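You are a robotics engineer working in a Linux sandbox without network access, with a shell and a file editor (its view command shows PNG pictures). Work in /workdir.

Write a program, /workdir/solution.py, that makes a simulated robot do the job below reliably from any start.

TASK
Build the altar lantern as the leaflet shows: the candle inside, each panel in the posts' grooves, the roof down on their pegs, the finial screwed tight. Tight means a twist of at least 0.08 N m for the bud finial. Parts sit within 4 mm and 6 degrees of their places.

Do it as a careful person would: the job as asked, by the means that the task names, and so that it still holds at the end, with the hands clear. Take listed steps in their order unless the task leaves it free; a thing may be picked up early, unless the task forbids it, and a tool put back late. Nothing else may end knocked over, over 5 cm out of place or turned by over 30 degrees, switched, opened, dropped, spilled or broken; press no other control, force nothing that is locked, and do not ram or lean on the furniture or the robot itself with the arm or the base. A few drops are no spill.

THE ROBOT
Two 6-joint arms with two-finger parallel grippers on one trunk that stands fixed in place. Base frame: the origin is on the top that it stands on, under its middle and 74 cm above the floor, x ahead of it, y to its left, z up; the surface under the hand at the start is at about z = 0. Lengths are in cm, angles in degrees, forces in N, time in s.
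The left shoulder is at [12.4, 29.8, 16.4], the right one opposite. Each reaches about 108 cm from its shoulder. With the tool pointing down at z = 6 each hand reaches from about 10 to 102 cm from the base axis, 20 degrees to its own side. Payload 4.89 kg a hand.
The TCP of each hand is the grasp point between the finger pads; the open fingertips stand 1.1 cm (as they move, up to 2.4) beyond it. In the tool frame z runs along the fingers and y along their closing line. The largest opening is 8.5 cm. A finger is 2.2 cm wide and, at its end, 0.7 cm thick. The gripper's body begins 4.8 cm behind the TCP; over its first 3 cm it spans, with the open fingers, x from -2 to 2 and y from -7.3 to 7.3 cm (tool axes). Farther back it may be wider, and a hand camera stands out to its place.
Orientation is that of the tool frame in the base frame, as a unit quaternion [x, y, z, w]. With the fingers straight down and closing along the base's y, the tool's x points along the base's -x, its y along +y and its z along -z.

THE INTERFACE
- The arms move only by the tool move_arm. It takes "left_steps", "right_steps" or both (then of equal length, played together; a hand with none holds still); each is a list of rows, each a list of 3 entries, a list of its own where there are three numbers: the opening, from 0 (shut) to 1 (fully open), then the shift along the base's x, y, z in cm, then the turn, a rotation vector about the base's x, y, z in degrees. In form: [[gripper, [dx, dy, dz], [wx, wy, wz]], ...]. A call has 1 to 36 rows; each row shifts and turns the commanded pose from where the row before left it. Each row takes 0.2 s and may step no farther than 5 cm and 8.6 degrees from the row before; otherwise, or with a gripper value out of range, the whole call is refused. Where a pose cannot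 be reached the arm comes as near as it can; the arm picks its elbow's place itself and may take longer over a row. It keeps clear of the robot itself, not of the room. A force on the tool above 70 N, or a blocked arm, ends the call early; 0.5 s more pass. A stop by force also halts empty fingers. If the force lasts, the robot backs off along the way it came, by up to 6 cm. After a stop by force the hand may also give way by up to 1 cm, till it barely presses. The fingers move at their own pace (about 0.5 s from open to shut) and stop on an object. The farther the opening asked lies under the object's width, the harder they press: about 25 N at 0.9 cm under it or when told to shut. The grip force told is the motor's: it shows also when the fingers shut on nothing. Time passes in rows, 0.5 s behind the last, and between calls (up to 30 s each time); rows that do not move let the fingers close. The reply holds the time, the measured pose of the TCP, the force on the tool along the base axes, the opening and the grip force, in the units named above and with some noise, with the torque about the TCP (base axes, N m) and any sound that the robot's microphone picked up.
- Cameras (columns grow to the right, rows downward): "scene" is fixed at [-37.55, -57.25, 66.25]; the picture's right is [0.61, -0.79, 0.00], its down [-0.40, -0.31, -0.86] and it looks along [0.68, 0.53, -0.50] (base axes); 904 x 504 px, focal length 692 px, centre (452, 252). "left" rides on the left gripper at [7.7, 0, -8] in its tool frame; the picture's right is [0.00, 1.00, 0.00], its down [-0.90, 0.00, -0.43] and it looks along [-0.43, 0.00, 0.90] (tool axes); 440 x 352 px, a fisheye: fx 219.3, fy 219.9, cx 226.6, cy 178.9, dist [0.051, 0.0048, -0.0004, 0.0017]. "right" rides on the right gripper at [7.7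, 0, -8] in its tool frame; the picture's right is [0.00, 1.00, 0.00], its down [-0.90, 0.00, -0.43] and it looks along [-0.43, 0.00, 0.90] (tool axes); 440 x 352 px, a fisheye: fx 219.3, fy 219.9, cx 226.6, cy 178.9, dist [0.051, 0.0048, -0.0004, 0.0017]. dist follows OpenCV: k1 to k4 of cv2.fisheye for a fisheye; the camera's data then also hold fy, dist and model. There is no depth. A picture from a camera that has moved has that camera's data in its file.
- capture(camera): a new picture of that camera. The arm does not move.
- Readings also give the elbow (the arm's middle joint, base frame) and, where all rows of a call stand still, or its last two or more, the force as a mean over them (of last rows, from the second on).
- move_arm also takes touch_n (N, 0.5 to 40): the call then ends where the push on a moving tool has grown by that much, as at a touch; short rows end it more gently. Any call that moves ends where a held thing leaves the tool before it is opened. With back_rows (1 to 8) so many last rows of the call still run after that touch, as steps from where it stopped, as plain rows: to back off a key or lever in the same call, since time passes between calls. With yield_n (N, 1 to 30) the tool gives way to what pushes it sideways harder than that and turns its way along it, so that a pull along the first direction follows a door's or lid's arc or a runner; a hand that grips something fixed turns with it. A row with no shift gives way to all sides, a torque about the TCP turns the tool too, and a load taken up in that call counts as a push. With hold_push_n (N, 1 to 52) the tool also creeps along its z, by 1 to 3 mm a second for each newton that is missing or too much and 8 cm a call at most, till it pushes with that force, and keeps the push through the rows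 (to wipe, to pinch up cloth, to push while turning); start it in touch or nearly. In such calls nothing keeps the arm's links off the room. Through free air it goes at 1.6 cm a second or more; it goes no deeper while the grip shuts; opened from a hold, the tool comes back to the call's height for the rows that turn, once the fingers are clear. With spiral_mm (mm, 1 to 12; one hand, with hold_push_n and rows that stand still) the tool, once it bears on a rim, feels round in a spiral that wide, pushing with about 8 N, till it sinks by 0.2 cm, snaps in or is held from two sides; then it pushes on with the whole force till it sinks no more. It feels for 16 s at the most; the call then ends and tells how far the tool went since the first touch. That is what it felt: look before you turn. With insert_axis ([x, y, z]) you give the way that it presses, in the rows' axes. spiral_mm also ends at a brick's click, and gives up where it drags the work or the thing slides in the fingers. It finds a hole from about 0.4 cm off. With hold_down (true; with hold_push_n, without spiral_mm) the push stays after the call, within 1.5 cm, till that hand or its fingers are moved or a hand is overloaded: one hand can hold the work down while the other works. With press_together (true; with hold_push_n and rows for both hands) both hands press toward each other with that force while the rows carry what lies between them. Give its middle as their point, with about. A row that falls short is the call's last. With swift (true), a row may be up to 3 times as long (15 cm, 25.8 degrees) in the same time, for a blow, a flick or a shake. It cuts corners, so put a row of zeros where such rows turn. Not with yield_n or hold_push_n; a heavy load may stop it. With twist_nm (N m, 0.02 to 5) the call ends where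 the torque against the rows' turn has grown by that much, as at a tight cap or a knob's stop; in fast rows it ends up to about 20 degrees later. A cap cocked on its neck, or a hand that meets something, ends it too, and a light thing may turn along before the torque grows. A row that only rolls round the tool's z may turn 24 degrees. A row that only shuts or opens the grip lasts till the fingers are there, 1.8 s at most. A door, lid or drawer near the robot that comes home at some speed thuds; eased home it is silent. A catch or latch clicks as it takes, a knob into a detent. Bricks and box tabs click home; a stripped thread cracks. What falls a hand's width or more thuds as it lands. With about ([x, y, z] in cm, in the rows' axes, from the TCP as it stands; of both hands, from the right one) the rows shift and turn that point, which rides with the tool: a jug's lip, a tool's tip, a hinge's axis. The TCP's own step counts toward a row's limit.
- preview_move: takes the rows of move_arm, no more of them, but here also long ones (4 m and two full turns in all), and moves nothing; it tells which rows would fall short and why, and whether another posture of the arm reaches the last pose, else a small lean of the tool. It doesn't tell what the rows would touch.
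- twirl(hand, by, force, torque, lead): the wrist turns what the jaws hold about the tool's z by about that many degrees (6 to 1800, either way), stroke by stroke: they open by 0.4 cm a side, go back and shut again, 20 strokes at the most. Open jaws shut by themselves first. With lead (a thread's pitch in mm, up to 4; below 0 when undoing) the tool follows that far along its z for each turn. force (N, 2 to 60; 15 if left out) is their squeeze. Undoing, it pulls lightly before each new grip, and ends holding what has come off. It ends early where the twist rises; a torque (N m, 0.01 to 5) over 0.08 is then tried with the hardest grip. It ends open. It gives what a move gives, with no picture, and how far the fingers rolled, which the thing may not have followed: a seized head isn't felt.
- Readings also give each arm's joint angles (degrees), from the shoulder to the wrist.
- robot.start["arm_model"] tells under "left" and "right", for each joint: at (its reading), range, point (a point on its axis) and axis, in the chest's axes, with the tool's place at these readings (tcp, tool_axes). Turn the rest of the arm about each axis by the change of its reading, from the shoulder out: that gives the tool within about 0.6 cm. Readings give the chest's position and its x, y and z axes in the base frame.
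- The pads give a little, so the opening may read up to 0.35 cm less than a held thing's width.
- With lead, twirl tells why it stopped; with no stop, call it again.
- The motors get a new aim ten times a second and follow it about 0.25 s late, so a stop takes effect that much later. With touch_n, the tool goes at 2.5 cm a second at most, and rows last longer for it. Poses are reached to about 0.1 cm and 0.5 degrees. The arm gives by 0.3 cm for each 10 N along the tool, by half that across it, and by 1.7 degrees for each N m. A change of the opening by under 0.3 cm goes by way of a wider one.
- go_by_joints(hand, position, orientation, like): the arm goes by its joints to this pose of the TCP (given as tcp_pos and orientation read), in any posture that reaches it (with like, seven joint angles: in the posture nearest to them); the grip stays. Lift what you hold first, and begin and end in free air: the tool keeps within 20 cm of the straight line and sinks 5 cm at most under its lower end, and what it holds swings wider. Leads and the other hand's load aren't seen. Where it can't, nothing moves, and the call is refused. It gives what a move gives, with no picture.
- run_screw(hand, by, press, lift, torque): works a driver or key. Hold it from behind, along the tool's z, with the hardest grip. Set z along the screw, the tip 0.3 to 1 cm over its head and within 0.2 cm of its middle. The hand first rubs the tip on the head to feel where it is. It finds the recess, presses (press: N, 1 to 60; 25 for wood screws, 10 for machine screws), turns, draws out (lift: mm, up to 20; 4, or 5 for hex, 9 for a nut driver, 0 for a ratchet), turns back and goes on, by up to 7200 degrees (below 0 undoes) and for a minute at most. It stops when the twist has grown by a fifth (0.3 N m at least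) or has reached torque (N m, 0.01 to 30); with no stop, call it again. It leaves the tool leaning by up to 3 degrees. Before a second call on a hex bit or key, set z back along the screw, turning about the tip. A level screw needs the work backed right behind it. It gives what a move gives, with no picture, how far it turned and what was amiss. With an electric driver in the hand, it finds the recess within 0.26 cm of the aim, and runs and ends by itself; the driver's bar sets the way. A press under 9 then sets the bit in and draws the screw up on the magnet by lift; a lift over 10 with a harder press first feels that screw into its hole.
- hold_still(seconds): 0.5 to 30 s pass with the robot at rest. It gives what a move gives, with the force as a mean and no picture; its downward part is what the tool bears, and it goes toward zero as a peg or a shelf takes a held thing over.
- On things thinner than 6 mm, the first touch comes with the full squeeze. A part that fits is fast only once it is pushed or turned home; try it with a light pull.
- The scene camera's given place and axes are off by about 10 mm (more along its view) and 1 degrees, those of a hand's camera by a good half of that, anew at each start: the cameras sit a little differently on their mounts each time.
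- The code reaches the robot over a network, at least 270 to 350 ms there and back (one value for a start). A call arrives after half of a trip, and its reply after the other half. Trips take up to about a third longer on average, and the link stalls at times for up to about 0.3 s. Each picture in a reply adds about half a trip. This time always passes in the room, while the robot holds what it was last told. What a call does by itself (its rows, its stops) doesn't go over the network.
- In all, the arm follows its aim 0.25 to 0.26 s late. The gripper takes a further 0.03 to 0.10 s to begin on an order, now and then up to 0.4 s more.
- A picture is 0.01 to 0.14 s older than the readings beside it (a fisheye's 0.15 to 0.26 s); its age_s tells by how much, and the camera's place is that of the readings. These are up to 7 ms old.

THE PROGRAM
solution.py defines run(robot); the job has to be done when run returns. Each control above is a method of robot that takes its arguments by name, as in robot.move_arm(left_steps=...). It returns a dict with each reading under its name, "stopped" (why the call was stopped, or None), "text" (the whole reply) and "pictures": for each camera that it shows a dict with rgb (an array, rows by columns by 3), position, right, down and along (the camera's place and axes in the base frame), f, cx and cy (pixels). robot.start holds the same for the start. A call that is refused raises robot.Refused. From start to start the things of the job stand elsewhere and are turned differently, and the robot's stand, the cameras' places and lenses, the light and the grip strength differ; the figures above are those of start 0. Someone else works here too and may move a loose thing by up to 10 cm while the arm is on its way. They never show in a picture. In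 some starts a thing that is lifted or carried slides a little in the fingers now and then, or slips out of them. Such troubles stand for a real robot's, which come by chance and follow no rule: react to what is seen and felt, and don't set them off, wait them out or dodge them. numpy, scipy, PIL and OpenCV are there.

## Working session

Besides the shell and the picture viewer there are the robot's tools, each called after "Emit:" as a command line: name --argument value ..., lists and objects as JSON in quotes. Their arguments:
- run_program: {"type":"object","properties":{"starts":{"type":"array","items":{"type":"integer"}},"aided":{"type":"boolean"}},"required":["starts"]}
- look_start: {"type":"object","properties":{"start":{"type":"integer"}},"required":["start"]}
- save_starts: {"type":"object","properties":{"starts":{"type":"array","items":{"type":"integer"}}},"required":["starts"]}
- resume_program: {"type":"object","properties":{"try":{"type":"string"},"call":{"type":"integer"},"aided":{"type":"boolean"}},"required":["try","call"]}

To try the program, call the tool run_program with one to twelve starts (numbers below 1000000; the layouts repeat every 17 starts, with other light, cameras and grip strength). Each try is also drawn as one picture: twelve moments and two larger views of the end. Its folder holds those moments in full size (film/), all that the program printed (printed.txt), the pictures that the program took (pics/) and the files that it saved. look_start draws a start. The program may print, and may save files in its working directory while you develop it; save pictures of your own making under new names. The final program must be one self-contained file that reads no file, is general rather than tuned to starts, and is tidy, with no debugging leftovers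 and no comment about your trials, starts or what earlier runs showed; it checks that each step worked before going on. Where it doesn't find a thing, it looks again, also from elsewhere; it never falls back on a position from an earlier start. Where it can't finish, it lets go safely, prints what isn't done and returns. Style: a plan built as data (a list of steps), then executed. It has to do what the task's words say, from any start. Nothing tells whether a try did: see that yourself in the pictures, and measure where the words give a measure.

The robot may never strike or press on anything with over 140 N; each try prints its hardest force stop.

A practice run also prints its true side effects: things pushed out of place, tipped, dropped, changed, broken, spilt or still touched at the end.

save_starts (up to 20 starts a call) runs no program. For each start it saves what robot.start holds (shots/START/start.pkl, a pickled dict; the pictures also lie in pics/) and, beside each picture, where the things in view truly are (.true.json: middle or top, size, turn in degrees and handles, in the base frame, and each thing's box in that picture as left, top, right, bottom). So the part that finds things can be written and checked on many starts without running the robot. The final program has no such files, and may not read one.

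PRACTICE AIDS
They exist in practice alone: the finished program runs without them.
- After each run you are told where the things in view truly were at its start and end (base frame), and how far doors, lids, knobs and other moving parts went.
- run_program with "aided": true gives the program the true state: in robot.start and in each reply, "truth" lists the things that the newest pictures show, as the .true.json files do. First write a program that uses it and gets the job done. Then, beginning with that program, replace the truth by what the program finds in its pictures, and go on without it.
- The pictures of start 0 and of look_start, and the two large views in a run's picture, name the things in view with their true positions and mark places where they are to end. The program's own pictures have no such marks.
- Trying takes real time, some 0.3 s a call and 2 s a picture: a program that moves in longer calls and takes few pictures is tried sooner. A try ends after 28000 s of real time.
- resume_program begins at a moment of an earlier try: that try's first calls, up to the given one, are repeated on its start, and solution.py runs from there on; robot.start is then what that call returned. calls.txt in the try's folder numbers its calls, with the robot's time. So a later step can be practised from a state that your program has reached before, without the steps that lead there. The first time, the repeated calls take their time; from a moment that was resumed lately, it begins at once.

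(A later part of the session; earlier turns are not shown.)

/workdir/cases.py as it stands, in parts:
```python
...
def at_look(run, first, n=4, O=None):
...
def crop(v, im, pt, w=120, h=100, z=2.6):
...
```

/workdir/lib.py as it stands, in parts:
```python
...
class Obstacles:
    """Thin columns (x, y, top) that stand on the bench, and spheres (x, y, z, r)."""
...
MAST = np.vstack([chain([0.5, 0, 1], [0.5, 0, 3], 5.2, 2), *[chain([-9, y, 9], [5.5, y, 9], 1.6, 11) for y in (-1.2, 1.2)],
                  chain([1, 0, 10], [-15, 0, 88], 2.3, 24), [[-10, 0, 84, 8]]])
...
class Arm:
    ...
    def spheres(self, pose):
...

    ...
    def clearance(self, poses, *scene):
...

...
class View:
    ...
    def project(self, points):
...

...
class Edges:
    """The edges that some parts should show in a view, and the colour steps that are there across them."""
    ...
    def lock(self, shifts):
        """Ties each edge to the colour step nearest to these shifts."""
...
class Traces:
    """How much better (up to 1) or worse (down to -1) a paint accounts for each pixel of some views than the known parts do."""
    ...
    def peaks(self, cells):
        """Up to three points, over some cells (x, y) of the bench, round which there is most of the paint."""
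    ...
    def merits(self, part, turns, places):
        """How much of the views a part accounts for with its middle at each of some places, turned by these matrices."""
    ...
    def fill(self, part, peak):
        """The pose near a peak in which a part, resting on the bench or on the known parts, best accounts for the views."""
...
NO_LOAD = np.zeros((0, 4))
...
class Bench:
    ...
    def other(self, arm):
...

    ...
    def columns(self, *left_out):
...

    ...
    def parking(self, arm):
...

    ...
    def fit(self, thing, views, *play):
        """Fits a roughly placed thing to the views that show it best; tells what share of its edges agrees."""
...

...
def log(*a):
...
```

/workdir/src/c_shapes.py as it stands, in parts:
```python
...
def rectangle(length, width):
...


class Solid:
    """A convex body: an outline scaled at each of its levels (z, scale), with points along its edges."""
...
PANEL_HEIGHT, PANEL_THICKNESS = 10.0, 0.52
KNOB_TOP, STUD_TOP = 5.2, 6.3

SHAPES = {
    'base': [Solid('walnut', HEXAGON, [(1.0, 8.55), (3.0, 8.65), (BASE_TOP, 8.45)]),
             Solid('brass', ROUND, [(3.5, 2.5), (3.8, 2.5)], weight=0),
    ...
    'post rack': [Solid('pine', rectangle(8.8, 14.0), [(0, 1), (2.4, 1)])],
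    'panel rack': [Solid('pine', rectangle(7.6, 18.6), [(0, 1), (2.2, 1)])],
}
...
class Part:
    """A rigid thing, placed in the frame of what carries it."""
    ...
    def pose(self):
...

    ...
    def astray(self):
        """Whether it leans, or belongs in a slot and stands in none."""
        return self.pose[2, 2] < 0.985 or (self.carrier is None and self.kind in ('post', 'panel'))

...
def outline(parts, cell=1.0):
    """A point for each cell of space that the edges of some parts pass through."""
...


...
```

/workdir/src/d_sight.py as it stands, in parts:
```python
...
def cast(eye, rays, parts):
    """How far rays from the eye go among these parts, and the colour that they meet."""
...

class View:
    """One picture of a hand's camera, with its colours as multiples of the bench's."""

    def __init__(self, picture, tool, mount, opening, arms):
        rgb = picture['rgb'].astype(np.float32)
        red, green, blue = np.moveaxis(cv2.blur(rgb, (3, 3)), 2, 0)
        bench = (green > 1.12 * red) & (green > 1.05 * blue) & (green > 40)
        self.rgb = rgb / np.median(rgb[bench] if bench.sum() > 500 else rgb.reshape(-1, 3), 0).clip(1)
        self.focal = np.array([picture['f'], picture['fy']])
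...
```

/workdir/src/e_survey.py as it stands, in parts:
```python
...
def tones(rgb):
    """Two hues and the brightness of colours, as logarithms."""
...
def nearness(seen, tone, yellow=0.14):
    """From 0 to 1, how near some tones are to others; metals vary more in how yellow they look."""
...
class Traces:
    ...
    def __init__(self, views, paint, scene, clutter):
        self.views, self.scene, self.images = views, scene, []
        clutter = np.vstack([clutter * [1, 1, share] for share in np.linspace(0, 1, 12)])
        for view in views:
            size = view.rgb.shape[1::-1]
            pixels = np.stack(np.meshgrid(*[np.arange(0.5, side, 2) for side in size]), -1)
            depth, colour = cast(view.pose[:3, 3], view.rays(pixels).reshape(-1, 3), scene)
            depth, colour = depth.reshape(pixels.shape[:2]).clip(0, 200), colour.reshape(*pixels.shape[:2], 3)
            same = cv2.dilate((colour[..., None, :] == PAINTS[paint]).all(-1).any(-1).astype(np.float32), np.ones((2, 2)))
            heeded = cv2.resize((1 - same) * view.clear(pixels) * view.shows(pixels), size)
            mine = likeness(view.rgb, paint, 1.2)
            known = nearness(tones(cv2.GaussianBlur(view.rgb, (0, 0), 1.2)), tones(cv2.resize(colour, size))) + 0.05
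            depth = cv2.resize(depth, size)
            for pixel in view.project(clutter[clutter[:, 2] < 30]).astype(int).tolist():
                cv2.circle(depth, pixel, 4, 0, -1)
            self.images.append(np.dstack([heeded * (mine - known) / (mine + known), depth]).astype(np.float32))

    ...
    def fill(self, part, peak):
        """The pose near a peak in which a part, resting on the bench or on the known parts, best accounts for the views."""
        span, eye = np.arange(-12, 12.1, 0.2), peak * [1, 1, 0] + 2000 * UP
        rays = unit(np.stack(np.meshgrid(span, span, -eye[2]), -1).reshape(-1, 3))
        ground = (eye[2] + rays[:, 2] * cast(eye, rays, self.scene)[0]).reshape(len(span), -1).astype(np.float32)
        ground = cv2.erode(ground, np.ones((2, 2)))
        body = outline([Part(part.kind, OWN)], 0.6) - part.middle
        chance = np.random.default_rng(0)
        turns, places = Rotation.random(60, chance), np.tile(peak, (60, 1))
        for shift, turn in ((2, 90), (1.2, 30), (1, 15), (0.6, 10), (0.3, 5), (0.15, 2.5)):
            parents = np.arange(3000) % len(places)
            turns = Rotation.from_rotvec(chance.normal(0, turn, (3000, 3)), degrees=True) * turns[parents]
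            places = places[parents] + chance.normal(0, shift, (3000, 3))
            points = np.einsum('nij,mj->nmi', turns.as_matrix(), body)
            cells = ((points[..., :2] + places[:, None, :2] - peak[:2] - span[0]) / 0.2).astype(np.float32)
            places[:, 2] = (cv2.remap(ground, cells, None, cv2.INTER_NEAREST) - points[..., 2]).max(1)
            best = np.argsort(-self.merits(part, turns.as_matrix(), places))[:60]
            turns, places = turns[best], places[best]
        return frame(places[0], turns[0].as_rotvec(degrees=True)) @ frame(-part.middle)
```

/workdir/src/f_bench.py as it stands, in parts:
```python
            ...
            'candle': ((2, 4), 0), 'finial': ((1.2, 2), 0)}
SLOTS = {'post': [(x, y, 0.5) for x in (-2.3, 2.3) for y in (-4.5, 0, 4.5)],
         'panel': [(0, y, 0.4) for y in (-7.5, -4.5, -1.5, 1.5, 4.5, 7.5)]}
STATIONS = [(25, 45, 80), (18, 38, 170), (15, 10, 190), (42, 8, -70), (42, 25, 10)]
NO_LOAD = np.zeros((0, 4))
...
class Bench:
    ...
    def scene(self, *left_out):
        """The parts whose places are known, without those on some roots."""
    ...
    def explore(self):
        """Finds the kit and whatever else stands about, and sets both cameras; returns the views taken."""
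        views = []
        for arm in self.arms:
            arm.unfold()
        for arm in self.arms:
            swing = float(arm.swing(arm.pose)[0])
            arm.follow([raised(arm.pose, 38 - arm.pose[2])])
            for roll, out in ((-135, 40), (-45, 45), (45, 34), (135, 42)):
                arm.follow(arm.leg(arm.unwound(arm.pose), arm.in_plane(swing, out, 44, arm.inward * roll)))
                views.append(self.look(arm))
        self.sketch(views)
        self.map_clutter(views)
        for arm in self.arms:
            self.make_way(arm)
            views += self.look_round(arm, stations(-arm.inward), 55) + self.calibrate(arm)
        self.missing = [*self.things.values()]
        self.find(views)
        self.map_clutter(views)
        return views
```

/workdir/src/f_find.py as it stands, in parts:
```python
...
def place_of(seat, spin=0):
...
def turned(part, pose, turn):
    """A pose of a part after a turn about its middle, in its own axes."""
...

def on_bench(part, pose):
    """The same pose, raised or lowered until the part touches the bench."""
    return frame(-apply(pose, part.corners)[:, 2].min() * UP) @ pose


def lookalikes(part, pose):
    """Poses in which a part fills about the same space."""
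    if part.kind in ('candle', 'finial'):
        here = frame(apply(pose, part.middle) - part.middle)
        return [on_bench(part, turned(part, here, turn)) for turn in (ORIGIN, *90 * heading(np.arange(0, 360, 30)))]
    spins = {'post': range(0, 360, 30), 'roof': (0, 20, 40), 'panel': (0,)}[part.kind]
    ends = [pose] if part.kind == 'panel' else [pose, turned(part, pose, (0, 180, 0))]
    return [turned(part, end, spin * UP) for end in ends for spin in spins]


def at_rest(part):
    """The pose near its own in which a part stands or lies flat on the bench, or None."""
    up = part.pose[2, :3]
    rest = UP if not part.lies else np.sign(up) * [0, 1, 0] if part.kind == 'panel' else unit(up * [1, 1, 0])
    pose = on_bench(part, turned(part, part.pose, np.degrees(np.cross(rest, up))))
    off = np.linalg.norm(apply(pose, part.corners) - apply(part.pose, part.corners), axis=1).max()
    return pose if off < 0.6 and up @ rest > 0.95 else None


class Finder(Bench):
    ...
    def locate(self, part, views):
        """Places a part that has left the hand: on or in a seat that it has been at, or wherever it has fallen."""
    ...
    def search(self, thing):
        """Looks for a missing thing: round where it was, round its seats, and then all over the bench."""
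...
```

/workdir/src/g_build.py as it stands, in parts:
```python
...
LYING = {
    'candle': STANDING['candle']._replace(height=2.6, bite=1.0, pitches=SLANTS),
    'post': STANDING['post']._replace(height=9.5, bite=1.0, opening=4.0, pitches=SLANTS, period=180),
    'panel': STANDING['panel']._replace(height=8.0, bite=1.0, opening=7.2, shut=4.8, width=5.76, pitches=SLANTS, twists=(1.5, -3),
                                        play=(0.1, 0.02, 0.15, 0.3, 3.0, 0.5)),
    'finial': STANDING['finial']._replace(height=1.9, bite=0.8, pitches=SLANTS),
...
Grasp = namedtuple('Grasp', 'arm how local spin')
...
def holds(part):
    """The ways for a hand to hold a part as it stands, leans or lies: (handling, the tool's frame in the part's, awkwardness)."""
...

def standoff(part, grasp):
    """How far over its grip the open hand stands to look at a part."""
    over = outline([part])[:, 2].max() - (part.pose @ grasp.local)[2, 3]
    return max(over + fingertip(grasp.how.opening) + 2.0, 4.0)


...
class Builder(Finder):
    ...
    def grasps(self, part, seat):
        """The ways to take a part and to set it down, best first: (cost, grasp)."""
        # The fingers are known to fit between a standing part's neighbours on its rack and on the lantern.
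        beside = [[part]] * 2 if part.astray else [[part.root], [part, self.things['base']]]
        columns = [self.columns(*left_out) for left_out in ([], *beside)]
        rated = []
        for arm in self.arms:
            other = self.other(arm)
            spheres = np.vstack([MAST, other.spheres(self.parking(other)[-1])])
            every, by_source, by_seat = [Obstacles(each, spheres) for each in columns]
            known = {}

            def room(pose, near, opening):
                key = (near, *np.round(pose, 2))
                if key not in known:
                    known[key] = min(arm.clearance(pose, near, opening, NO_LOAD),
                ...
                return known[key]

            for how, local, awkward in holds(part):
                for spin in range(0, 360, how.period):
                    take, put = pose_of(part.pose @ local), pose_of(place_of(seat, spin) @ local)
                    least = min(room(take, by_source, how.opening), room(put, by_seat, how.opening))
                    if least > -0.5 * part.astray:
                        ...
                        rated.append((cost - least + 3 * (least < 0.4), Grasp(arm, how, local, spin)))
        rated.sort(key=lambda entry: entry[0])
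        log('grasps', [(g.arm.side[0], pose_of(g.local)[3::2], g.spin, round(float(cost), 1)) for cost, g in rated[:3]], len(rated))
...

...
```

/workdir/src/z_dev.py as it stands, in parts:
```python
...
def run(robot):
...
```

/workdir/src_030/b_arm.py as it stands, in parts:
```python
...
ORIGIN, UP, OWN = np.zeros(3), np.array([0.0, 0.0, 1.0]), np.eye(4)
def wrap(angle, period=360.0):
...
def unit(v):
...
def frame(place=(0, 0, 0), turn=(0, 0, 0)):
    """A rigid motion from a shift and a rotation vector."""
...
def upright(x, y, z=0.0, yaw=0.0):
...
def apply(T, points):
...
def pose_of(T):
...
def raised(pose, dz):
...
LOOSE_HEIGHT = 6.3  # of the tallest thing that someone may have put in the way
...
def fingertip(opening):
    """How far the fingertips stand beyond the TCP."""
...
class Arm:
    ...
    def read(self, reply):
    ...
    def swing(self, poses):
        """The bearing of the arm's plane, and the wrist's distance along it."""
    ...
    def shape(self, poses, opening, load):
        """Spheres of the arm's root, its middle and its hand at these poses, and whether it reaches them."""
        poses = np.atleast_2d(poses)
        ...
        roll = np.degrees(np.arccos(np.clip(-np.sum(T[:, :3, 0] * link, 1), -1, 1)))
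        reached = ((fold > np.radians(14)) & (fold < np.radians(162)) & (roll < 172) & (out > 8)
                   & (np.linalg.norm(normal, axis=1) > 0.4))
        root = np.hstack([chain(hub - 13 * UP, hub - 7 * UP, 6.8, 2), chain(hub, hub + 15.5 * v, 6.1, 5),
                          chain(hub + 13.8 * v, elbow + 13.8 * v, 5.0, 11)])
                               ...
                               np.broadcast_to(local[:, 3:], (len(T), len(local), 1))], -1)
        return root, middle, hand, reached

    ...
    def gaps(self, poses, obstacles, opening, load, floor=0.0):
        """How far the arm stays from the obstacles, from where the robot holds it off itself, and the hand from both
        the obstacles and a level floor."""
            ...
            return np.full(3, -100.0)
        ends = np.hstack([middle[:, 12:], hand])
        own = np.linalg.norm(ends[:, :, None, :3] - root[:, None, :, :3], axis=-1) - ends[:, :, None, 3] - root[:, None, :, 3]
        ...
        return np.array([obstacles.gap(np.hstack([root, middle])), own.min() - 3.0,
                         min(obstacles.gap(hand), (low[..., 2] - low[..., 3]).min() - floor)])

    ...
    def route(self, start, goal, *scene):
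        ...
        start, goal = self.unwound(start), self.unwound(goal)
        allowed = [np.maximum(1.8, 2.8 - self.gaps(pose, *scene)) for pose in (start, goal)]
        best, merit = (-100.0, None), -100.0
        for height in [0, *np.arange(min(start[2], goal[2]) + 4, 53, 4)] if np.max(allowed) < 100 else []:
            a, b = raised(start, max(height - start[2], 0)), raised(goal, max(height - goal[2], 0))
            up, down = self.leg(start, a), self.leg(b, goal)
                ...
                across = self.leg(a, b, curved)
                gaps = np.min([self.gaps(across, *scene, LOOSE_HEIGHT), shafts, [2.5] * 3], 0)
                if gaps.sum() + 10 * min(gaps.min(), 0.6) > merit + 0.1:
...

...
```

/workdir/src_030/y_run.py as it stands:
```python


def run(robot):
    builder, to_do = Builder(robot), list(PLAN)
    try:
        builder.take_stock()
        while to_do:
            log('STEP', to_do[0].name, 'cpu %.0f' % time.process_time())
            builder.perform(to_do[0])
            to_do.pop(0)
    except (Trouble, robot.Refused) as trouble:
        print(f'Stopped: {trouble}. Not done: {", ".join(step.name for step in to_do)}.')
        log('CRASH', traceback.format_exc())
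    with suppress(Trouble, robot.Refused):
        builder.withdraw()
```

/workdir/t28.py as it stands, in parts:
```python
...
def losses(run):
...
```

View /workdir/view/a.png

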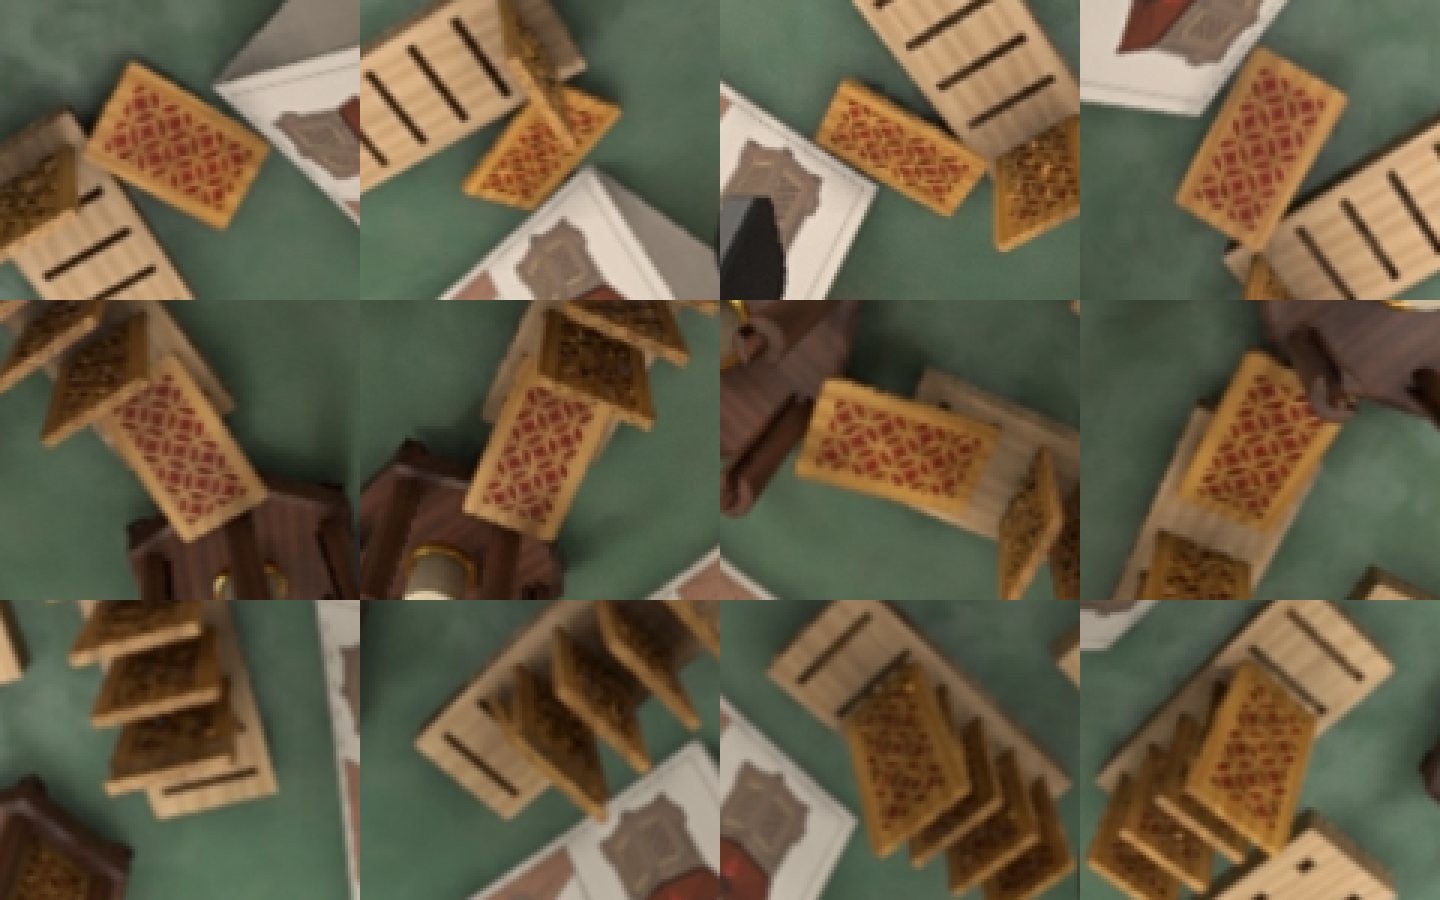

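```bash
cd /workdir; export OMP_NUM_THREADS=1; cat > ed.py <<'E'
def sub(f, old, new):
    s=open(f).read(); assert s.count(old)==1, (f, s.count(old), old); open(f,'w').write(s.replace(old,new))
def between(f, a, b, new):
    s=open(f).read(); i=s.index(a); j=s.index(b,i) if b else len(s); open(f,'w').write(s[:i]+new+s[j:])
E
python3 - <<'E'
from ed import *
# joint limits as a soft gap
A='src/b_arm.py'
sub(A,"at these poses, and whether it reaches them.","at these poses, and how far its joints stay from their ends.")
between(A,"        reached = ((fold","        root = np.hstack","""        slack = np.min([74.5 - np.abs(np.degrees(fold) - 88), 172.5 - roll, out - 7.5, 60 * np.linalg.norm(normal, axis=1) - 23.5])
""")
sub(A,"return root, middle, hand, reached","return root, middle, hand, slack")
between(A,'        """How far the arm stays from the obstacles','        ends = np.hstack','''        """How far the arm stays from the obstacles, from where the robot holds it off itself, the hand from both
        the obstacles and a level floor, and the joints from their ends."""
        root, middle, hand, slack = self.shape(poses, opening, load)
        if slack < -10:
            return np.full(4, -100.0)
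''')
sub(A,"(low[..., 2] - low[..., 3]).min() - floor)])","(low[..., 2] - low[..., 3]).min() - floor), slack])")
between(A,"        allowed = [np.maximum(1.8","            a, b = raised(start","""        ends = [self.gaps(pose, *scene) for pose in (start, goal)]
        # What is tight at either end may stay as tight on the way up and down; a joint may also on the way across.
        allowed, leeway = np.maximum(1.8, 2.8 - np.array(ends)), [0, 0, 0, max(2.8 - ends[0][3], 0)]
        best, merit = (-100.0, None), -100.0
        for height in [0, *np.arange(min(start[2], goal[2]) + 4, 53, 4)] if ends[0][3] > -10 and ends[1][3] > 0.5 else []:
""")
sub(A,"np.min([self.gaps(across, *scene, LOOSE_HEIGHT), shafts, [2.5] * 3], 0)","np.min([self.gaps(across, *scene, LOOSE_HEIGHT) + leeway, shafts], 0).clip(max=2.5)")
# slots
C='src/c_shapes.py'
sub(C,"KNOB_TOP, STUD_TOP = 5.2, 6.3\n","""KNOB_TOP, STUD_TOP = 5.2, 6.3
SLOTS = {'post': [(x, y, 0.5) for x in (-2.3, 2.3) for y in (-4.5, 0, 4.5)],
         'panel': [(0, y, 0.4) for y in (-7.5, -4.5, -1.5, 1.5, 4.5, 7.5)]}
""")
sub(C,"""[Solid('pine', rectangle(7.6, 18.6), [(0, 1), (2.2, 1)])],""","""[Solid('pine', rectangle(7.6, 18.6), [(0, 1), (2.2, 1)]),
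                   *[Solid('hollow', rectangle(5.9, 0.6), [(2.1, 1), (2.205, 1)], upright(x, y), weight=0) for x, y, _ in SLOTS['panel']]],""")
sub(C,"self.kind in ('post', 'panel'))","self.kind in SLOTS)")
between('src/f_bench.py',"SLOTS = {","STATIONS =","")
D='src/d_sight.py'
sub(D,"class View:",'''def leeway(points, way, parts):
    """How far each of some points could go along a way before it met the bench or one of these parts."""
    eye = points.mean(0) - 2000 * way
    return cast(eye, unit(points - eye), parts)[0] - np.linalg.norm(points - eye, axis=1)


class View:''')
s=open(A).read().replace('leeway','extra'); open(A,'w').write(s)
E_='src/e_survey.py'
between(E_,"        span, eye = np.arange(-12","        body = outline([Part(part.kind, OWN)], 0.6)","""        span = np.arange(-12, 12.1, 0.2)
        floor = np.stack(np.meshgrid(peak[0] + span, peak[1] + span, 0), -1).reshape(-1, 3)
        ground = cv2.erode(-leeway(floor, -UP, self.scene).reshape(len(span), -1).astype(np.float32), np.ones((2, 2)))
""")
sub(E_,"known = nearness(tones(cv2.GaussianBlur(view.rgb, (0, 0), 1.2)), tones(cv2.resize(colour, size))) + 0.05",
 "known = nearness(*[tones(cv2.GaussianBlur(rgb, (0, 0), 1.2)) for rgb in (view.rgb, cv2.resize(colour, size))]) + 0.05")
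F='src/f_find.py'
between(F,"def on_bench","def lookalikes",'''def settled(part, pose, scene=()):
    """The same pose, raised or lowered until the part rests on the bench or on other parts."""
    points = apply(pose, outline([Part(part.kind, OWN)], 0.3))
    points[:, :2] += 0.15 * (points.mean(0) - points)[:, :2]
    return frame(-leeway(points, -UP, scene).min() * UP) @ pose


''')
s=open(F).read().replace('on_bench(part, turned(part, part.pose, np.degrees(np.cross(rest, up))))','settled(part, turned(part, part.pose, np.degrees(np.cross(rest, up))), scene)').replace('on_bench','settled').replace('def at_rest(part)','def at_rest(part, scene)').replace('at_rest(part)','at_rest(part, self.scene())').replace('stands or lies flat on the bench, or None','stands or lies flat, or None')
open(F,'w').write(s)
G='src/g_build.py'
s=open(G).read().replace('on_bench','settled'); open(G,'w').write(s)
sub(G,"def standoff(",'''def deepened(how, tool, places, scene):
    """A hold by the fingertips, made as much deeper as there is room behind the part in each of some places."""
    tips = np.c_[np.vstack([rectangle(2.2, how.width + more) for more in (-1, 0, 1.4)]), np.full(12, fingertip(how.width))]
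    room = min(leeway(apply(place @ tool, tips), (place @ tool)[:3, 2], scene).min() for place in places)
    return tool @ frame(np.clip(room - 0.1, 0, 0.7) * UP)


def standoff(''')
between(G,"        rated = []\n","        for arm in self.arms:\n            other","""        ways, rated = [], []
        for how, local, awkward in holds(part):
            for spin in range(0, 360, how.period):
                places = part.pose, place_of(seat, spin)
                hold = deepened(how, local, places, self.scene(part)) if how is LYING['panel'] else local
                ways.append((how, hold, spin, awkward, *[pose_of(place @ hold) for place in places]))
""")
between(G,"            for how, local, awkward in holds(part):\n                for spin in range(0, 360, how.period):\n                    take","        rated.sort","""            for how, hold, spin, awkward, take, put in ways:
                least = min(room(take, by_source, how.opening), room(put, by_seat, how.opening))
                if least > -0.5 * part.astray:
                    rolls = np.array([wrap(pose[3] - arm.swing(pose)[0]) for pose in (take, put)])
                    cost = (np.abs(rolls).sum() + np.ptp(rolls)) / 600 + 1.5 * (arm is not self.active) + awkward
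                    rated.append((cost - least + 3 * (least < 0.4), Grasp(arm, how, hold, spin)))
""")
E
./build.sh src/y_run.py src/z_dev.py; cat > t29.py <<'E'
from t28 import *
import multiprocessing as mp
def one(a):
    run,(step,looks,c,l)=a
    b,part,V=at_look(run,looks[0],len(looks)); del L[:]; t=time.time(); b.locate(part,V)
    p=apply(part.pose,part.middle)
    return f"{run[-3:]} {step} {len(looks)} {l[8:].split('off')[0]} was {l.split('off')[1][:5]} now {np.linalg.norm(p-c):.2f} tilt {np.degrees(np.arccos(abs(part.pose[2,2]))):.0f} {[x for x in L if 'LOCATE' in x][0][13:18]} {'MISSING' if part in b.missing else part.carrier and part.carrier.kind} {time.time()-t:.0f}s"
if __name__=='__main__':
    jobs=[(r.split('/')[-1],x) for pat in sys.argv[1:] for r in sorted(glob.glob(f'runs/{pat}*')) for x in losses(r.split('/')[-1])]
    with mp.Pool(2) as P:
        for r in P.imap(one,jobs): print(r,flush=True)
E
python3 t29.py 033
```

```text
800 panel 1 4 [27.9, 10.9, 6.1] tilt 10  was  0.06 now 0.06 tilt 10 0.94  None 11s
800 panel 1 4 [28.5, 10.2, 5.4] tilt 0  was  0.03 now 0.03 tilt 0 1.0 [ None 2s
800 panel 2 4 [29.2, 13.2, 5.4] tilt 0  was  0.03 now 0.03 tilt 0 1.02  panel rack 1s
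800 panel 3 4 [28.6, 11.2, 2.5] tilt 90  was  0.10 now 0.10 tilt 90 1.04  None 11s
800 panel 4 4 [30.7, 21.0, 7.0] tilt 18  was  0.20 now 0.06 tilt 18 0.88  None 7s
800 panel 4 4 [31.2, 21.1, 7.1] tilt 15  was  0.68 now 0.68 tilt 21 0.8 [ None 8s
800 panel 4 4 [31.3, 21.1, 7.1] tilt 15  was  0.04 now 0.05 tilt 15 0.9 [ None 9s
800 panel 5 4 [38.5, 19.9, 1.4] tilt 97  was  0.05 now 0.05 tilt 84 0.94  None 7s
800 panel 5 4 [39.0, 20.1, 1.4] tilt 95  was  0.53 now 0.53 tilt 84 1.04  None 2s
800 panel 5 4 [39.2, 20.0, 1.4] tilt 95  was  0.20 now 0.20 tilt 85 1.04  None 3s
800 panel 5 4 [39.7, 20.0, 1.4] tilt 90  was  0.07 now 0.07 tilt 90 0.84  None 11s
801 panel 1 4 [37.7, 13.5, 6.9] tilt 24  was  0.08 now 0.08 tilt 23 0.9 [ None 9s
801 panel 2 4 [37.7, 15.1, 5.4] tilt 2  was  0.19 now 0.19 tilt 0 1.01  panel rack 1s
801 panel 3 4 [37.6, 18.0, 5.4] tilt 0  was  0.03 now 0.03 tilt 0 1.02  panel rack 1s
801 panel 4 4 [37.6, 23.0, 7.0] tilt 17  was  10.9 now 0.03 tilt 17 0.92  None 9s
801 panel 4 8 [37.6, 23.0, 7.0] tilt 17  was  0.28 now 0.02 tilt 17 0.91  None 14s
801 panel 4 4 [36.9, 23.2, 7.1] tilt 14  was  0.04 now 0.04 tilt 14 0.94  None 9s
801 panel 5 4 [36.8, 24.2, 6.1] tilt 11  was  0.01 now 0.01 tilt 12 0.93  None 9s
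801 panel 6 4 [37.2, 25.5, 6.4] tilt 21  was  0.03 now 0.04 tilt 21 0.87  None 7s
801 panel 6 4 [37.0, 27.1, 5.4] tilt 0  was  0.05 now 0.05 tilt 0 1.04  panel rack 3s
802 panel 1 4 [35.0, 15.4, 5.9] tilt 9  was  0.07 now 0.07 tilt 9 0.97  None 9s
802 panel 2 4 [35.2, 14.0, 3.7] tilt 73  was  0.08 now 0.08 tilt 74 0.95  None 9s
803 panel 1 4 [39.4, 20.1, 7.2] tilt 0  was  0.39 now 0.38 tilt 0 0.89  panel rack 1s
803 panel 2 4 [39.3, 23.5, 7.2] tilt 0  was  0.03 now 0.69 tilt 0 1.0 [ panel rack 1s
803 panel 3 4 [39.1, 26.0, 5.4] tilt 3  was  0.17 now 0.17 tilt 0 1.02  panel rack 1s
803 panel 4 4 [39.1, 23.9, 2.5] tilt 90  was  0.42 now 0.35 tilt 89 0.95  None 8s
804 panel 1 4 [38.4, 14.2, 5.4] tilt 0  was  0.07 now 0.07 tilt 0 1.01  panel rack 1s
804 panel 2 4 [38.3, 19.2, 7.1] tilt 16  was  0.36 now 0.11 tilt 18 0.9 [ None 7s
804 panel 2 4 [38.3, 19.3, 7.1] tilt 15  was  0.60 now 0.60 tilt 21 0.87  None 2s
804 panel 2 4 [38.3, 19.3, 7.1] tilt 15  was  0.58 now 0.19 tilt 17 0.86  None 11s
804 panel 2 4 [38.3, 19.3, 7.1] tilt 15  was  0.62 now 0.62 tilt 21 0.87  None 4s
805 panel 1 4 [31.7, 12.4, 7.2] tilt 0  was  0.08 now 0.07 tilt 1 0.96  None 1s
805 panel 2 4 [32.2, 16.3, 6.4] tilt 18  was  0.12 now 0.13 tilt 18 0.86  None 9s
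805 panel 3 1 [32.3, 17.7, 5.4] tilt 0  was  0.08 now 0.08 tilt 0 1.07  panel rack 0s
```

```bash
cd /workdir; export OMP_NUM_THREADS=1; python3 - <<'E'
from ed import *
F='src/f_find.py'
between(F,"    def locate(","    def search(",'''    def fallen(self, part, views):
        """Likely poses of a part anywhere over the bench: (how well the views bear it out, pose)."""
        scene = self.scene()
        traces = Traces(views, part.solids[0].paint, scene, self.clutter)
        others = [apply(other.pose, other.middle) for other in scene]
        for peak in traces.peaks(self.cells):
            for part.local in lookalikes(part, traces.fill(part, peak)):
                share, rest = self.fit(part, views, 0.4, 4, 0.4, 4), at_rest(part, scene)
                if rest is not None:
                    part.local = rest
                    share = self.fit(part, views, 0.2, 2) + 0.05
                middle = apply(part.pose, [part.middle])
                log('locate trial', round(float(share), 2), middle[0], part.pose[:3, 2], rest is not None)
                if cdist(middle, others).min() > 1.0 and traces.merits(part, part.pose[None, :3, :3], middle) > 0:
                    yield share, part.local

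    def locate(self, part, views):
        """Places a part that has left the hand: on or in a seat that it has been at, or wherever it has fallen."""
        trials = [(0.65, part.local)]
        for part.local in [place for place in map(place_of, self.seats[part]) if place[2, 2] > 0.99]:
            trials.append((self.fit(part, views, 0.1, 2, 0.8, 0.5) + 0.1, part.local))
        log('locate seats', [round(float(t[0]), 2) for t in trials[1:]])
        if max(share for share, _ in trials) < 0.95:
            trials += self.fallen(part, views)
        best = np.argmax([share for share, _ in trials])
        part.local = trials[best][1]
        log('LOCATE', part.kind, round(float(trials[best][0]), 2), apply(part.pose, part.middle), part.pose[:3, 2])
        if best == 0:
            return
        self.missing.remove(part)
        for seat in [seat for seat in self.seats[part] if seat.onto]:
            off = np.linalg.inv(place_of(seat)) @ part.pose
            if part.carrier is None and np.hypot(*off[:2, 3]) < 0.5 and -0.5 < off[2, 3] < seat.entry and off[2, 2] > 0.995:
                part.carrier, part.local = seat.onto, seat.local @ (off if off[2, 3] > 0.35 else OWN)

''')
E
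./build.sh src/y_run.py src/z_dev.py; python3 - <<'E'
from t28 import *
for run,k in (('033_start803',3),('033_start803',1),('033_start804',2),('033_start800',5)):
    step,looks,c,l=losses(run)[k]; b,part,V=at_look(run,looks[0],len(looks)); del L[:]; b.locate(part,V); print(run,l,*L,sep='\n  ')
E
```

```text
033_start803
     TRUE [39.1, 23.9, 2.5] tilt 90 off 0.42 found carrier None
  locate seats [0.32, 0.32, 0.36]
  locate trial 0.95 [39.42 23.9   2.38] [-0.01  1.   -0.02] False
  locate trial 0.26 [34.29 65.51  3.08] [-0.32 -0.76 -0.57] False
  locate trial 0.46 [-5.46 12.99  1.85] [0.37 0.91 0.2 ] False
  LOCATE panel 0.95 [39.42 23.9   2.38] [-0.01  1.   -0.02]
033_start803
     TRUE [39.3, 23.5, 7.2] tilt 0 off 0.03 found carrier None
  locate seats [1.0, 1.0, 0.36]
  LOCATE panel 1.0 [39.28 23.4   7.19] [-0.01  0.02  1.  ]
033_start804
     TRUE [38.3, 19.3, 7.1] tilt 15 off 0.60 found carrier None
  locate seats [0.38, 0.38, 0.35, 0.38]
  locate trial 0.87 [38.32 19.1   7.07] [-0.02  0.3   0.95] False
  locate trial 0.39 [32.08 -7.54  6.21] [0.14 0.44 0.89] False
  locate trial 0.87 [38.32 19.1   7.07] [-0.02  0.3   0.95] False
  LOCATE panel 0.87 [38.32 19.1   7.07] [-0.02  0.3   0.95]
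033_start800
     TRUE [31.2, 21.1, 7.1] tilt 15 off 0.68 found carrier None
  locate seats [0.42, 0.42, 0.67, 0.42]
  locate trial 0.77 [31.04 20.68  7.09] [-0.11 -0.34 -0.93] False
  locate trial 0.18 [36.07 53.53  2.73] [ 0.99 -0.04  0.15] False
  LOCATE panel 0.77 [31.04 20.68  7.09] [-0.11 -0.34 -0.93]
```

```bash
cd /workdir; export OMP_NUM_THREADS=1; cat > t27.py <<'E'
from t28 import *
def draw(b,part,V,c,z=3.4):
    ims=[]
    for v in (V*4)[:4]:
        ctr=v.project(np.array(c,float)); w,h=100,80
        im=crop(v,np.ascontiguousarray(v.raw[:,:,::-1]),c,w,h,z)
        e=Edges(v,[part],b.scene()+[part],5); e.lock(np.zeros(len(e.weight)))
        for p,f,t in zip(e.pixels,e.found,e.trust):
            q=((p-ctr+[(w-1)/2,(h-1)/2]+0.5)*z).astype(int); cv2.circle(im,tuple(q),1,(0,255,0) if abs(f)<1.2 and t>0.05 else (255,0,255),-1)
        ims.append(im)
    return np.hstack(ims)
rows=[]
for a in sys.argv[1:]:
    run,k=a.split(':'); step,looks,c,l=losses(run)[int(k)]; b,part,V=at_look(run,looks[0],len(looks)); print(a,l)
    tr=Traces(V,part.solids[0].paint,b.scene(),b.clutter); m=lambda:tr.merits(part,part.pose[None,:3,:3],apply(part.pose,part.middle)[None])[0]
    part.local=tr.fill(part,tr.peaks(b.cells)[0]); rows.append(draw(b,part,V,c)); print('fill',apply(part.pose,part.middle),part.pose[:3,2],part.pose[:3,0],m())
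    s=b.fit(part,V,0.4,4,0.4,4); print('fit %.2f'%s,apply(part.pose,part.middle),part.pose[:3,2],part.pose[:3,0],m()); rows.append(draw(b,part,V,c))
cv2.imwrite('view/a.png',np.vstack(rows))
E
python3 t27.py 033_start803:3 033_start800:5
```

```text
033_start803:3    TRUE [39.1, 23.9, 2.5] tilt 90 off 0.42 found carrier None
fill [39.05 23.94  2.6 ] [-0.01  1.   -0.  ] [-1.   -0.01 -0.04] 121.51680971828503
fit 0.95 [39.42 23.9   2.38] [-0.01  1.   -0.02] [-0.97 -0.01 -0.26] 83.46271137838943
033_start800:5    TRUE [31.2, 21.1, 7.1] tilt 15 off 0.68 found carrier None
fill [31.34 20.43  6.97] [-0.05 -0.41 -0.91] [ 1.   -0.03 -0.04] 25.323347955087414
fit 0.77 [31.04 20.68  7.09] [-0.11 -0.34 -0.93] [ 0.98 -0.19 -0.04] 22.13207229920224
```

View /workdir/view/a.png

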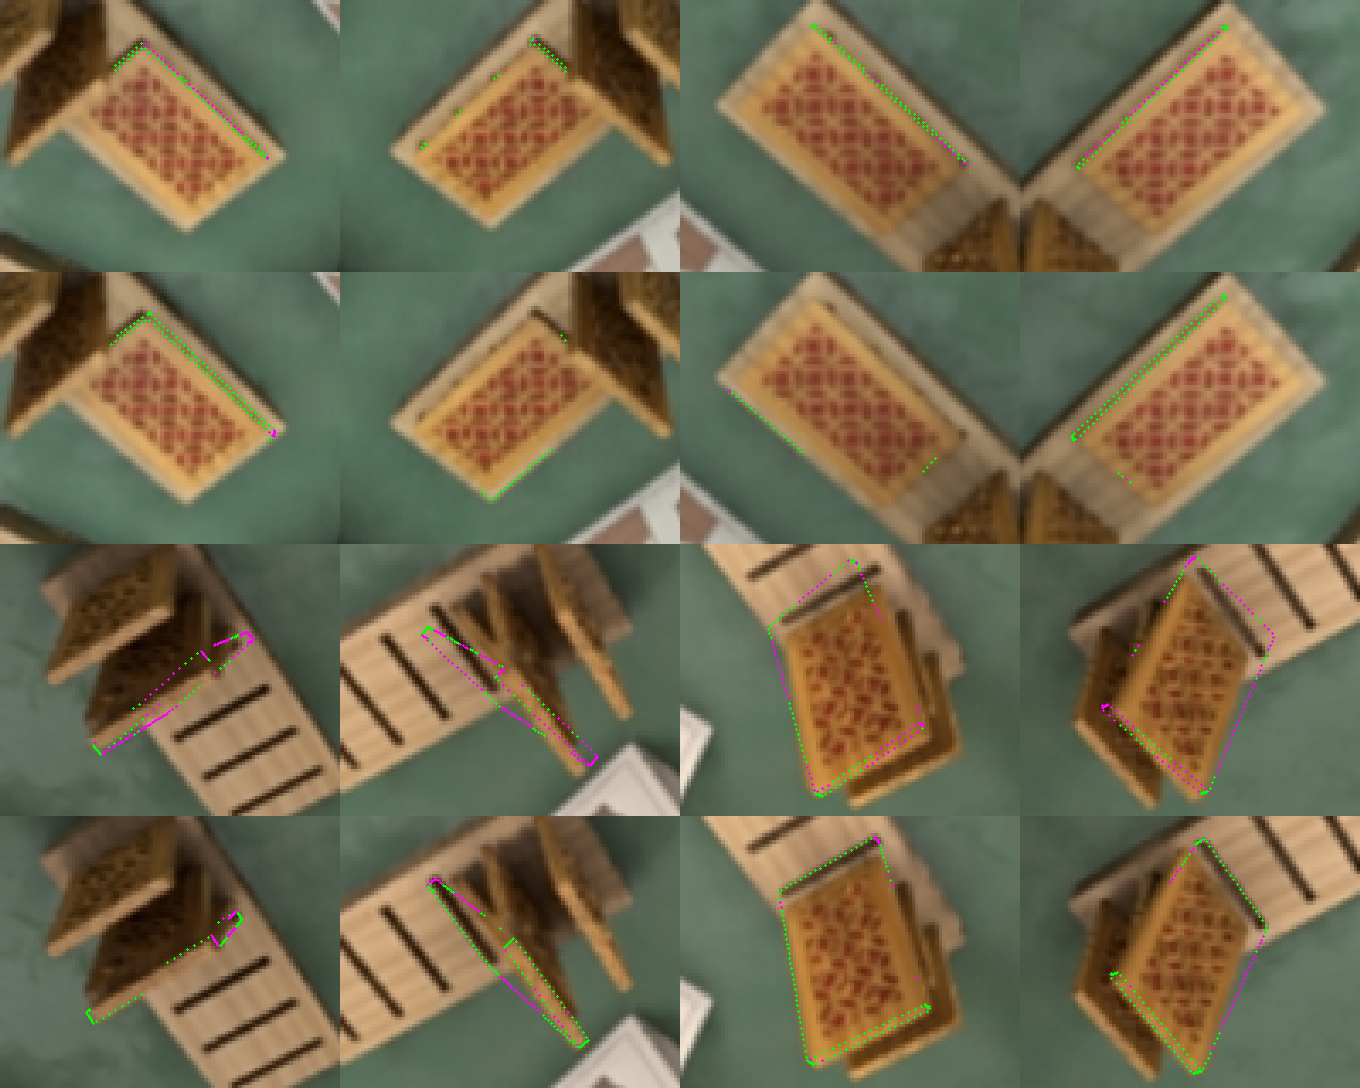

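```bash
cd /workdir; export OMP_NUM_THREADS=1; python3 - <<'E'
from ed import *
F='src/f_find.py'
between(F,"            for part.local in lookalikes(","                middle = apply",'''            for part.local in lookalikes(part, traces.fill(part, peak), scene):
                share = self.fit(part, views, 0.4, 4, 0.4, 4) if at_rest(part, scene) is None else 0
                rest = at_rest(part, scene)
                if rest is not None:
                    part.local = rest
                    share = self.fit(part, views, 0.4, 4) + 0.05
''')
sub(F,"def lookalikes(part, pose):","def lookalikes(part, pose, scene):")
sub(F,"settled(part, turned(part, here, turn))","settled(part, turned(part, here, turn), scene)")
E
./build.sh src/y_run.py src/z_dev.py; cat > t30.py <<'E'
from t28 import *
run,k=sys.argv[1].split(':'); step,looks,c,l=losses(run)[int(k)]; b,part,V=at_look(run,looks[0],len(looks)); b.locate(part,V); print(L[-1])
slot=b.seats[part][0]
for end in range(2):
  print('end',end,part.pose[:3,2])
  for how,local,aw in holds(part):
    take=pose_of(part.pose@local); row=[]
    for arm in b.arms:
        other=b.other(arm); sph=np.vstack([MAST,other.spheres(b.parking(other)[-1])]); ev,by=Obstacles(b.columns(),sph),Obstacles(b.columns(part),sph)
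        row.append(arm.gaps(take,by,how.opening,NO_LOAD).round(1))
        row.append(np.array([arm.clearance(pose_of(place_of(slot,s)@local),by,how.opening,NO_LOAD) for s in (0,180)]).round(1))
    if max(row[0].min(),row[2].min())>-1.2: print(pose_of(local).round(0)[[2,3,5]],take.round(0),*row)
  part.local=turned(part,part.local,(0,180,0))
E
python3 t30.py 033_start802:1;  python3 t30.py 033_start803:3 | head -30
```

```text
LOCATE panel 0.95 [35.21 13.93  3.74] [ 0.36 -0.9   0.27]
end 0 [ 0.36 -0.9   0.27]
[ 6. 90. 60.] [ 35.  14.   6. -68.   1. -14.] [ 2.3 20.8 -0.9 35. ] [-3.8 -3.8] [ 2.3 16.8 -0.9 35.7] [-3.8 -7.1]
[ 8. 90. 75.] [ 36.  12.   6. -68.   1.   1.] [ 3.9 21.5 -0.1 36.5] [  -5.5 -100. ] [ 3.9 14.7 -0.1 30.3] [-3.2 -4.2]
[ 6. 90. 75.] [ 35.  14.   6. -68.   1.   1.] [ 4.4 21.6  1.2 36.5] [-5.5 -7. ] [ 3.9 13.7  1.2 27.4] [-3.2 -6. ]
[ 8. 90. 90.] [ 36.  12.   6. -68.   1.  16.] [ 5.6 22.  -0.4 34.8] [-100. -100.] [ 2.  11.2 -0.4 20.5] [-7.5 -7.5]
[ 6. 90. 90.] [ 35.  13.   6. -68.   1.  16.] [ 6.2 22.  -1.  34.9] [-100. -100.] [ 0.4  9.7 -1.  17.7] [-7.5 -7.5]
[  6. -90. -60.] [ 35.  14.   6. 112.  -1.  14.] [ 2.3 20.8 -0.9 35. ] [-3.8 -3.8] [ 2.3 16.8 -0.9 29.1] [-3.8 -7.1]
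[  8. -90. -75.] [ 36.  12.   6. 112.  -1.  -1.] [ 3.9 21.5 -0.1 36.5] [  -5.5 -100. ] [ 3.9 14.7 -0.1 30.3] [-3.2 -4.2]
[  6. -90. -75.] [ 35.  14.   6. 112.  -1.  -1.] [ 4.4 21.6 -0.2 36.5] [-5.5 -7. ] [ 3.9 13.7 -0.2 27.4] [-3.2 -6. ]
[  8. -90. -90.] [ 36.  12.   6. 112.  -1. -16.] [ 5.6 22.   0.8 34.8] [-100. -100.] [ 2.  11.2  0.8 20.5] [-3.3 -4. ]
[  6. -90. -90.] [ 35.  13.   6. 112.  -1. -16.] [ 6.2 22.  -0.3 34.9] [-100. -100.] [ 0.4  9.7 -0.3 17.7] [-3.5 -4.2]
end 1 [-0.36  0.9  -0.27]
[ 6. 90. 75.] [ 35.  15.   5. 112.  -1. -31.] [ 3.7 22.  -0.3 31.4] [-5.5 -7. ] [-0.9  2.8 -0.3  6. ] [-3.2 -6. ]
[ 8. 90. 90.] [ 34.  17.   5. 112.  -1. -16.] [ 4.4 22.  -0.4 35. ] [-100. -100.] [-1.4  6.5 -0.4 12.3] [-7.5 -7.5]
[ 6. 90. 90.] [ 35.  15.   5. 112.  -1. -16.] [ 5.1 22.  -0.2 34.9] [-100. -100.] [-1.1  8.1 -0.2 15. ] [-7.5 -7.5]
[  6. -90. -90.] [ 35.  15.   5. -68.   1.  16.] [ 5.1 22.  -1.1 34.9] [-100. -100.] [-1.1  8.1 -1.1 15. ] [-3.5 -4.2]
LOCATE panel 0.9 [39.08 23.84  2.47] [ 0.  1. -0.]
end 0 [ 0.  1. -0.]
[  6. -90.  60.] [ 39.  25.   4.  90.  -0. -30.] [ 2.9 22.  -0.7 26.5] [-100.    -3.9] [ 1.9  8.4 -0.7 15.4] [-3.9  0.8]
[  8. -90.  75.] [ 39.  27.   4.  90.  -0. -15.] [ 4.3 22.   0.3 35.9] [-100.    -3.6] [ 3.9  9.4  0.3 17.2] [-3.8 -3.3]
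[  6. -90.  75.] [ 39.  25.   4.  90.  -0. -15.] [ 4.7 22.   0.3 35.9] [-100.    -4.2] [ 3.9  9.8  0.3 17.9] [-4.  -3.7]
[  8. -90.  90.] [39. 27.  4. 90. -0. -0.] [ 5.8 22.   0.1 36.5] [-100.    -6.6] [ 3.9 11.1  0.1 20.4] [-7.5 -7.5]
[  6. -90.  90.] [39. 25.  4. 90. -0. -0.] [ 6.8 22.   0.1 36.5] [-100.    -8.6] [ 3.9 11.7  0.1 21.6] [-7.5 -7.5]
[  8. -90. 105.] [39. 27.  4. 90. -0. 15.] [ 7.2 22.   0.3 35.7] [-100.  -12.] [ 3.9 12.9  0.3 24.7] [-4.9 -4.9]
[  6. -90. 105.] [39. 25.  4. 90. -0. 15.] [ 7.2 22.   0.3 35.7] [-100.  -14.] [ 3.9 13.4  0.3 26.5] [-6.9 -6.9]
[  8.  90. -75.] [ 39.  27.   4. -90.   0.  15.] [ 4.3 22.  -0.7 24.6] [-100.    -3.6] [ 3.9  9.4 -0.7 17.2] [-3.8 -3.3]
[  8.  90. -90.] [ 39.  27.   4. -90.   0.   0.] [ 5.8 22.   0.1 28. ] [-100.    -7.5] [ 3.9 11.1  0.1 20.4] [-4. -4.]
[  6.  90. -90.] [ 39.  25.   4. -90.   0.   0.] [ 6.8 22.   0.1 28.9] [-100.    -8.6] [ 3.9 11.7  0.1 21.6] [-3.8 -3.7]
end 1 [-0. -1.  0.]
[  8. -90.  45.] [ 39.  21.   4. -90.   0. -45.] [-2.6 20.1  0.5 27.1] [-100.     1.1] [ 1.  18.3  0.5 25. ] [-3.8  3.4]
[  6. -90.  45.] [ 39.  23.   4. -90.   0. -45.] [-2.7 20.6  0.5 27.6] [-100.    -0.5] [ 2.1 17.6  0.5 24.4] [-4.   2.5]
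[  8. -90.  60.] [ 39.  21.   4. -90.   0. -30.] [ 3.1 21.1  0.5 32.5] [-100.   -4.] [ 3.9 16.6  0.5 30.4] [-4.2  2. ]
[  6. -90.  60.] [ 39.  23.   4. -90.   0. -30.] [ 3.2 21.5  0.5 32.7] [-100.    -3.9] [ 3.9 15.9  0.5 30.1] [-3.9  0.8]
[  8. -90.  75.] [ 39.  21.   4. -90.   0. -15.] [ 7.2 21.9  0.3 33.4] [-100.    -3.6] [ 3.9 14.7  0.3 30.3] [-3.8 -3.3]
[  6. -90.  75.] [ 39.  23.   4. -90.   0. -15.] [ 7.3 22.   0.3 32.2] [-100.    -4.2] [ 3.9 14.   0.3 28.3] [-4.  -3.7]
[  8. -90.  90.] [ 39.  21.   4. -90.   0.   0.] [13.5 22.   0.1 30.9] [-100.    -6.6] [ 3.9 12.8  0.1 24.5] [-7.5 -7.5]
[  6. -90.  90.] [ 39.  23.   4. -90.   0.   0.] [12.9 22.   0.1 29.9] [-100.    -8.6] [ 3.9 12.3  0.1 23. ] [-7.5 -7.5]
[  8.  90. -60.] [39. 21.  4. 90. -0. 30.] [ 3.1 21.1  0.5 32.5] [-100.   -4.] [ 3.9 16.6  0.5 30.4] [-4.2  2.4]
[  6.  90. -60.] [39. 23.  4. 90. -0. 30.] [ 3.2 21.5  0.5 32.7] [-100.    -3.9] [ 3.9 15.9  0.5 30.1] [-3.9  0.8]
[  8.  90. -45.] [39. 21.  4. 90. -0. 45.] [-2.6 20.1 -0.1 27.1] [-100.     1.1] [ 1.  18.3 -0.1 25. ] [-3.8  3.4]
[  6.  90. -45.] [39. 23.  4. 90. -0. 45.] [-2.7 20.6  0.5 27.6] [-100.    -0.5] [ 2.1 17.6  0.5 24.4] [-4.   2.5]
[  8.  90. -75.] [39. 21.  4. 90. -0. 15.] [ 7.2 21.9  0.3 35.6] [-100.    -3.6] [ 3.9 14.7  0.3 30.3] [-3.8 -3.3]
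[  6.  90. -75.] [39. 23.  4. 90. -0. 15.] [ 7.3 22.   0.3 35.6] [-100.    -4.2] [ 3.9 14.   0.3 28.3] [-4.  -3.7]
[  8.  90. -90.] [39. 21.  4. 90. -0. -0.] [13.5 22.   0.1 36.5] [-100.    -7.5] [ 3.9 12.8  0.1 24.5] [-4. -4.]
[  6.  90. -90.] [39. 23.  4. 90. -0. -0.] [12.9 22.   0.1 36.5] [-100.    -8.6] [ 3.9 12.3  0.1 23. ] [-3.8 -3.7]
```

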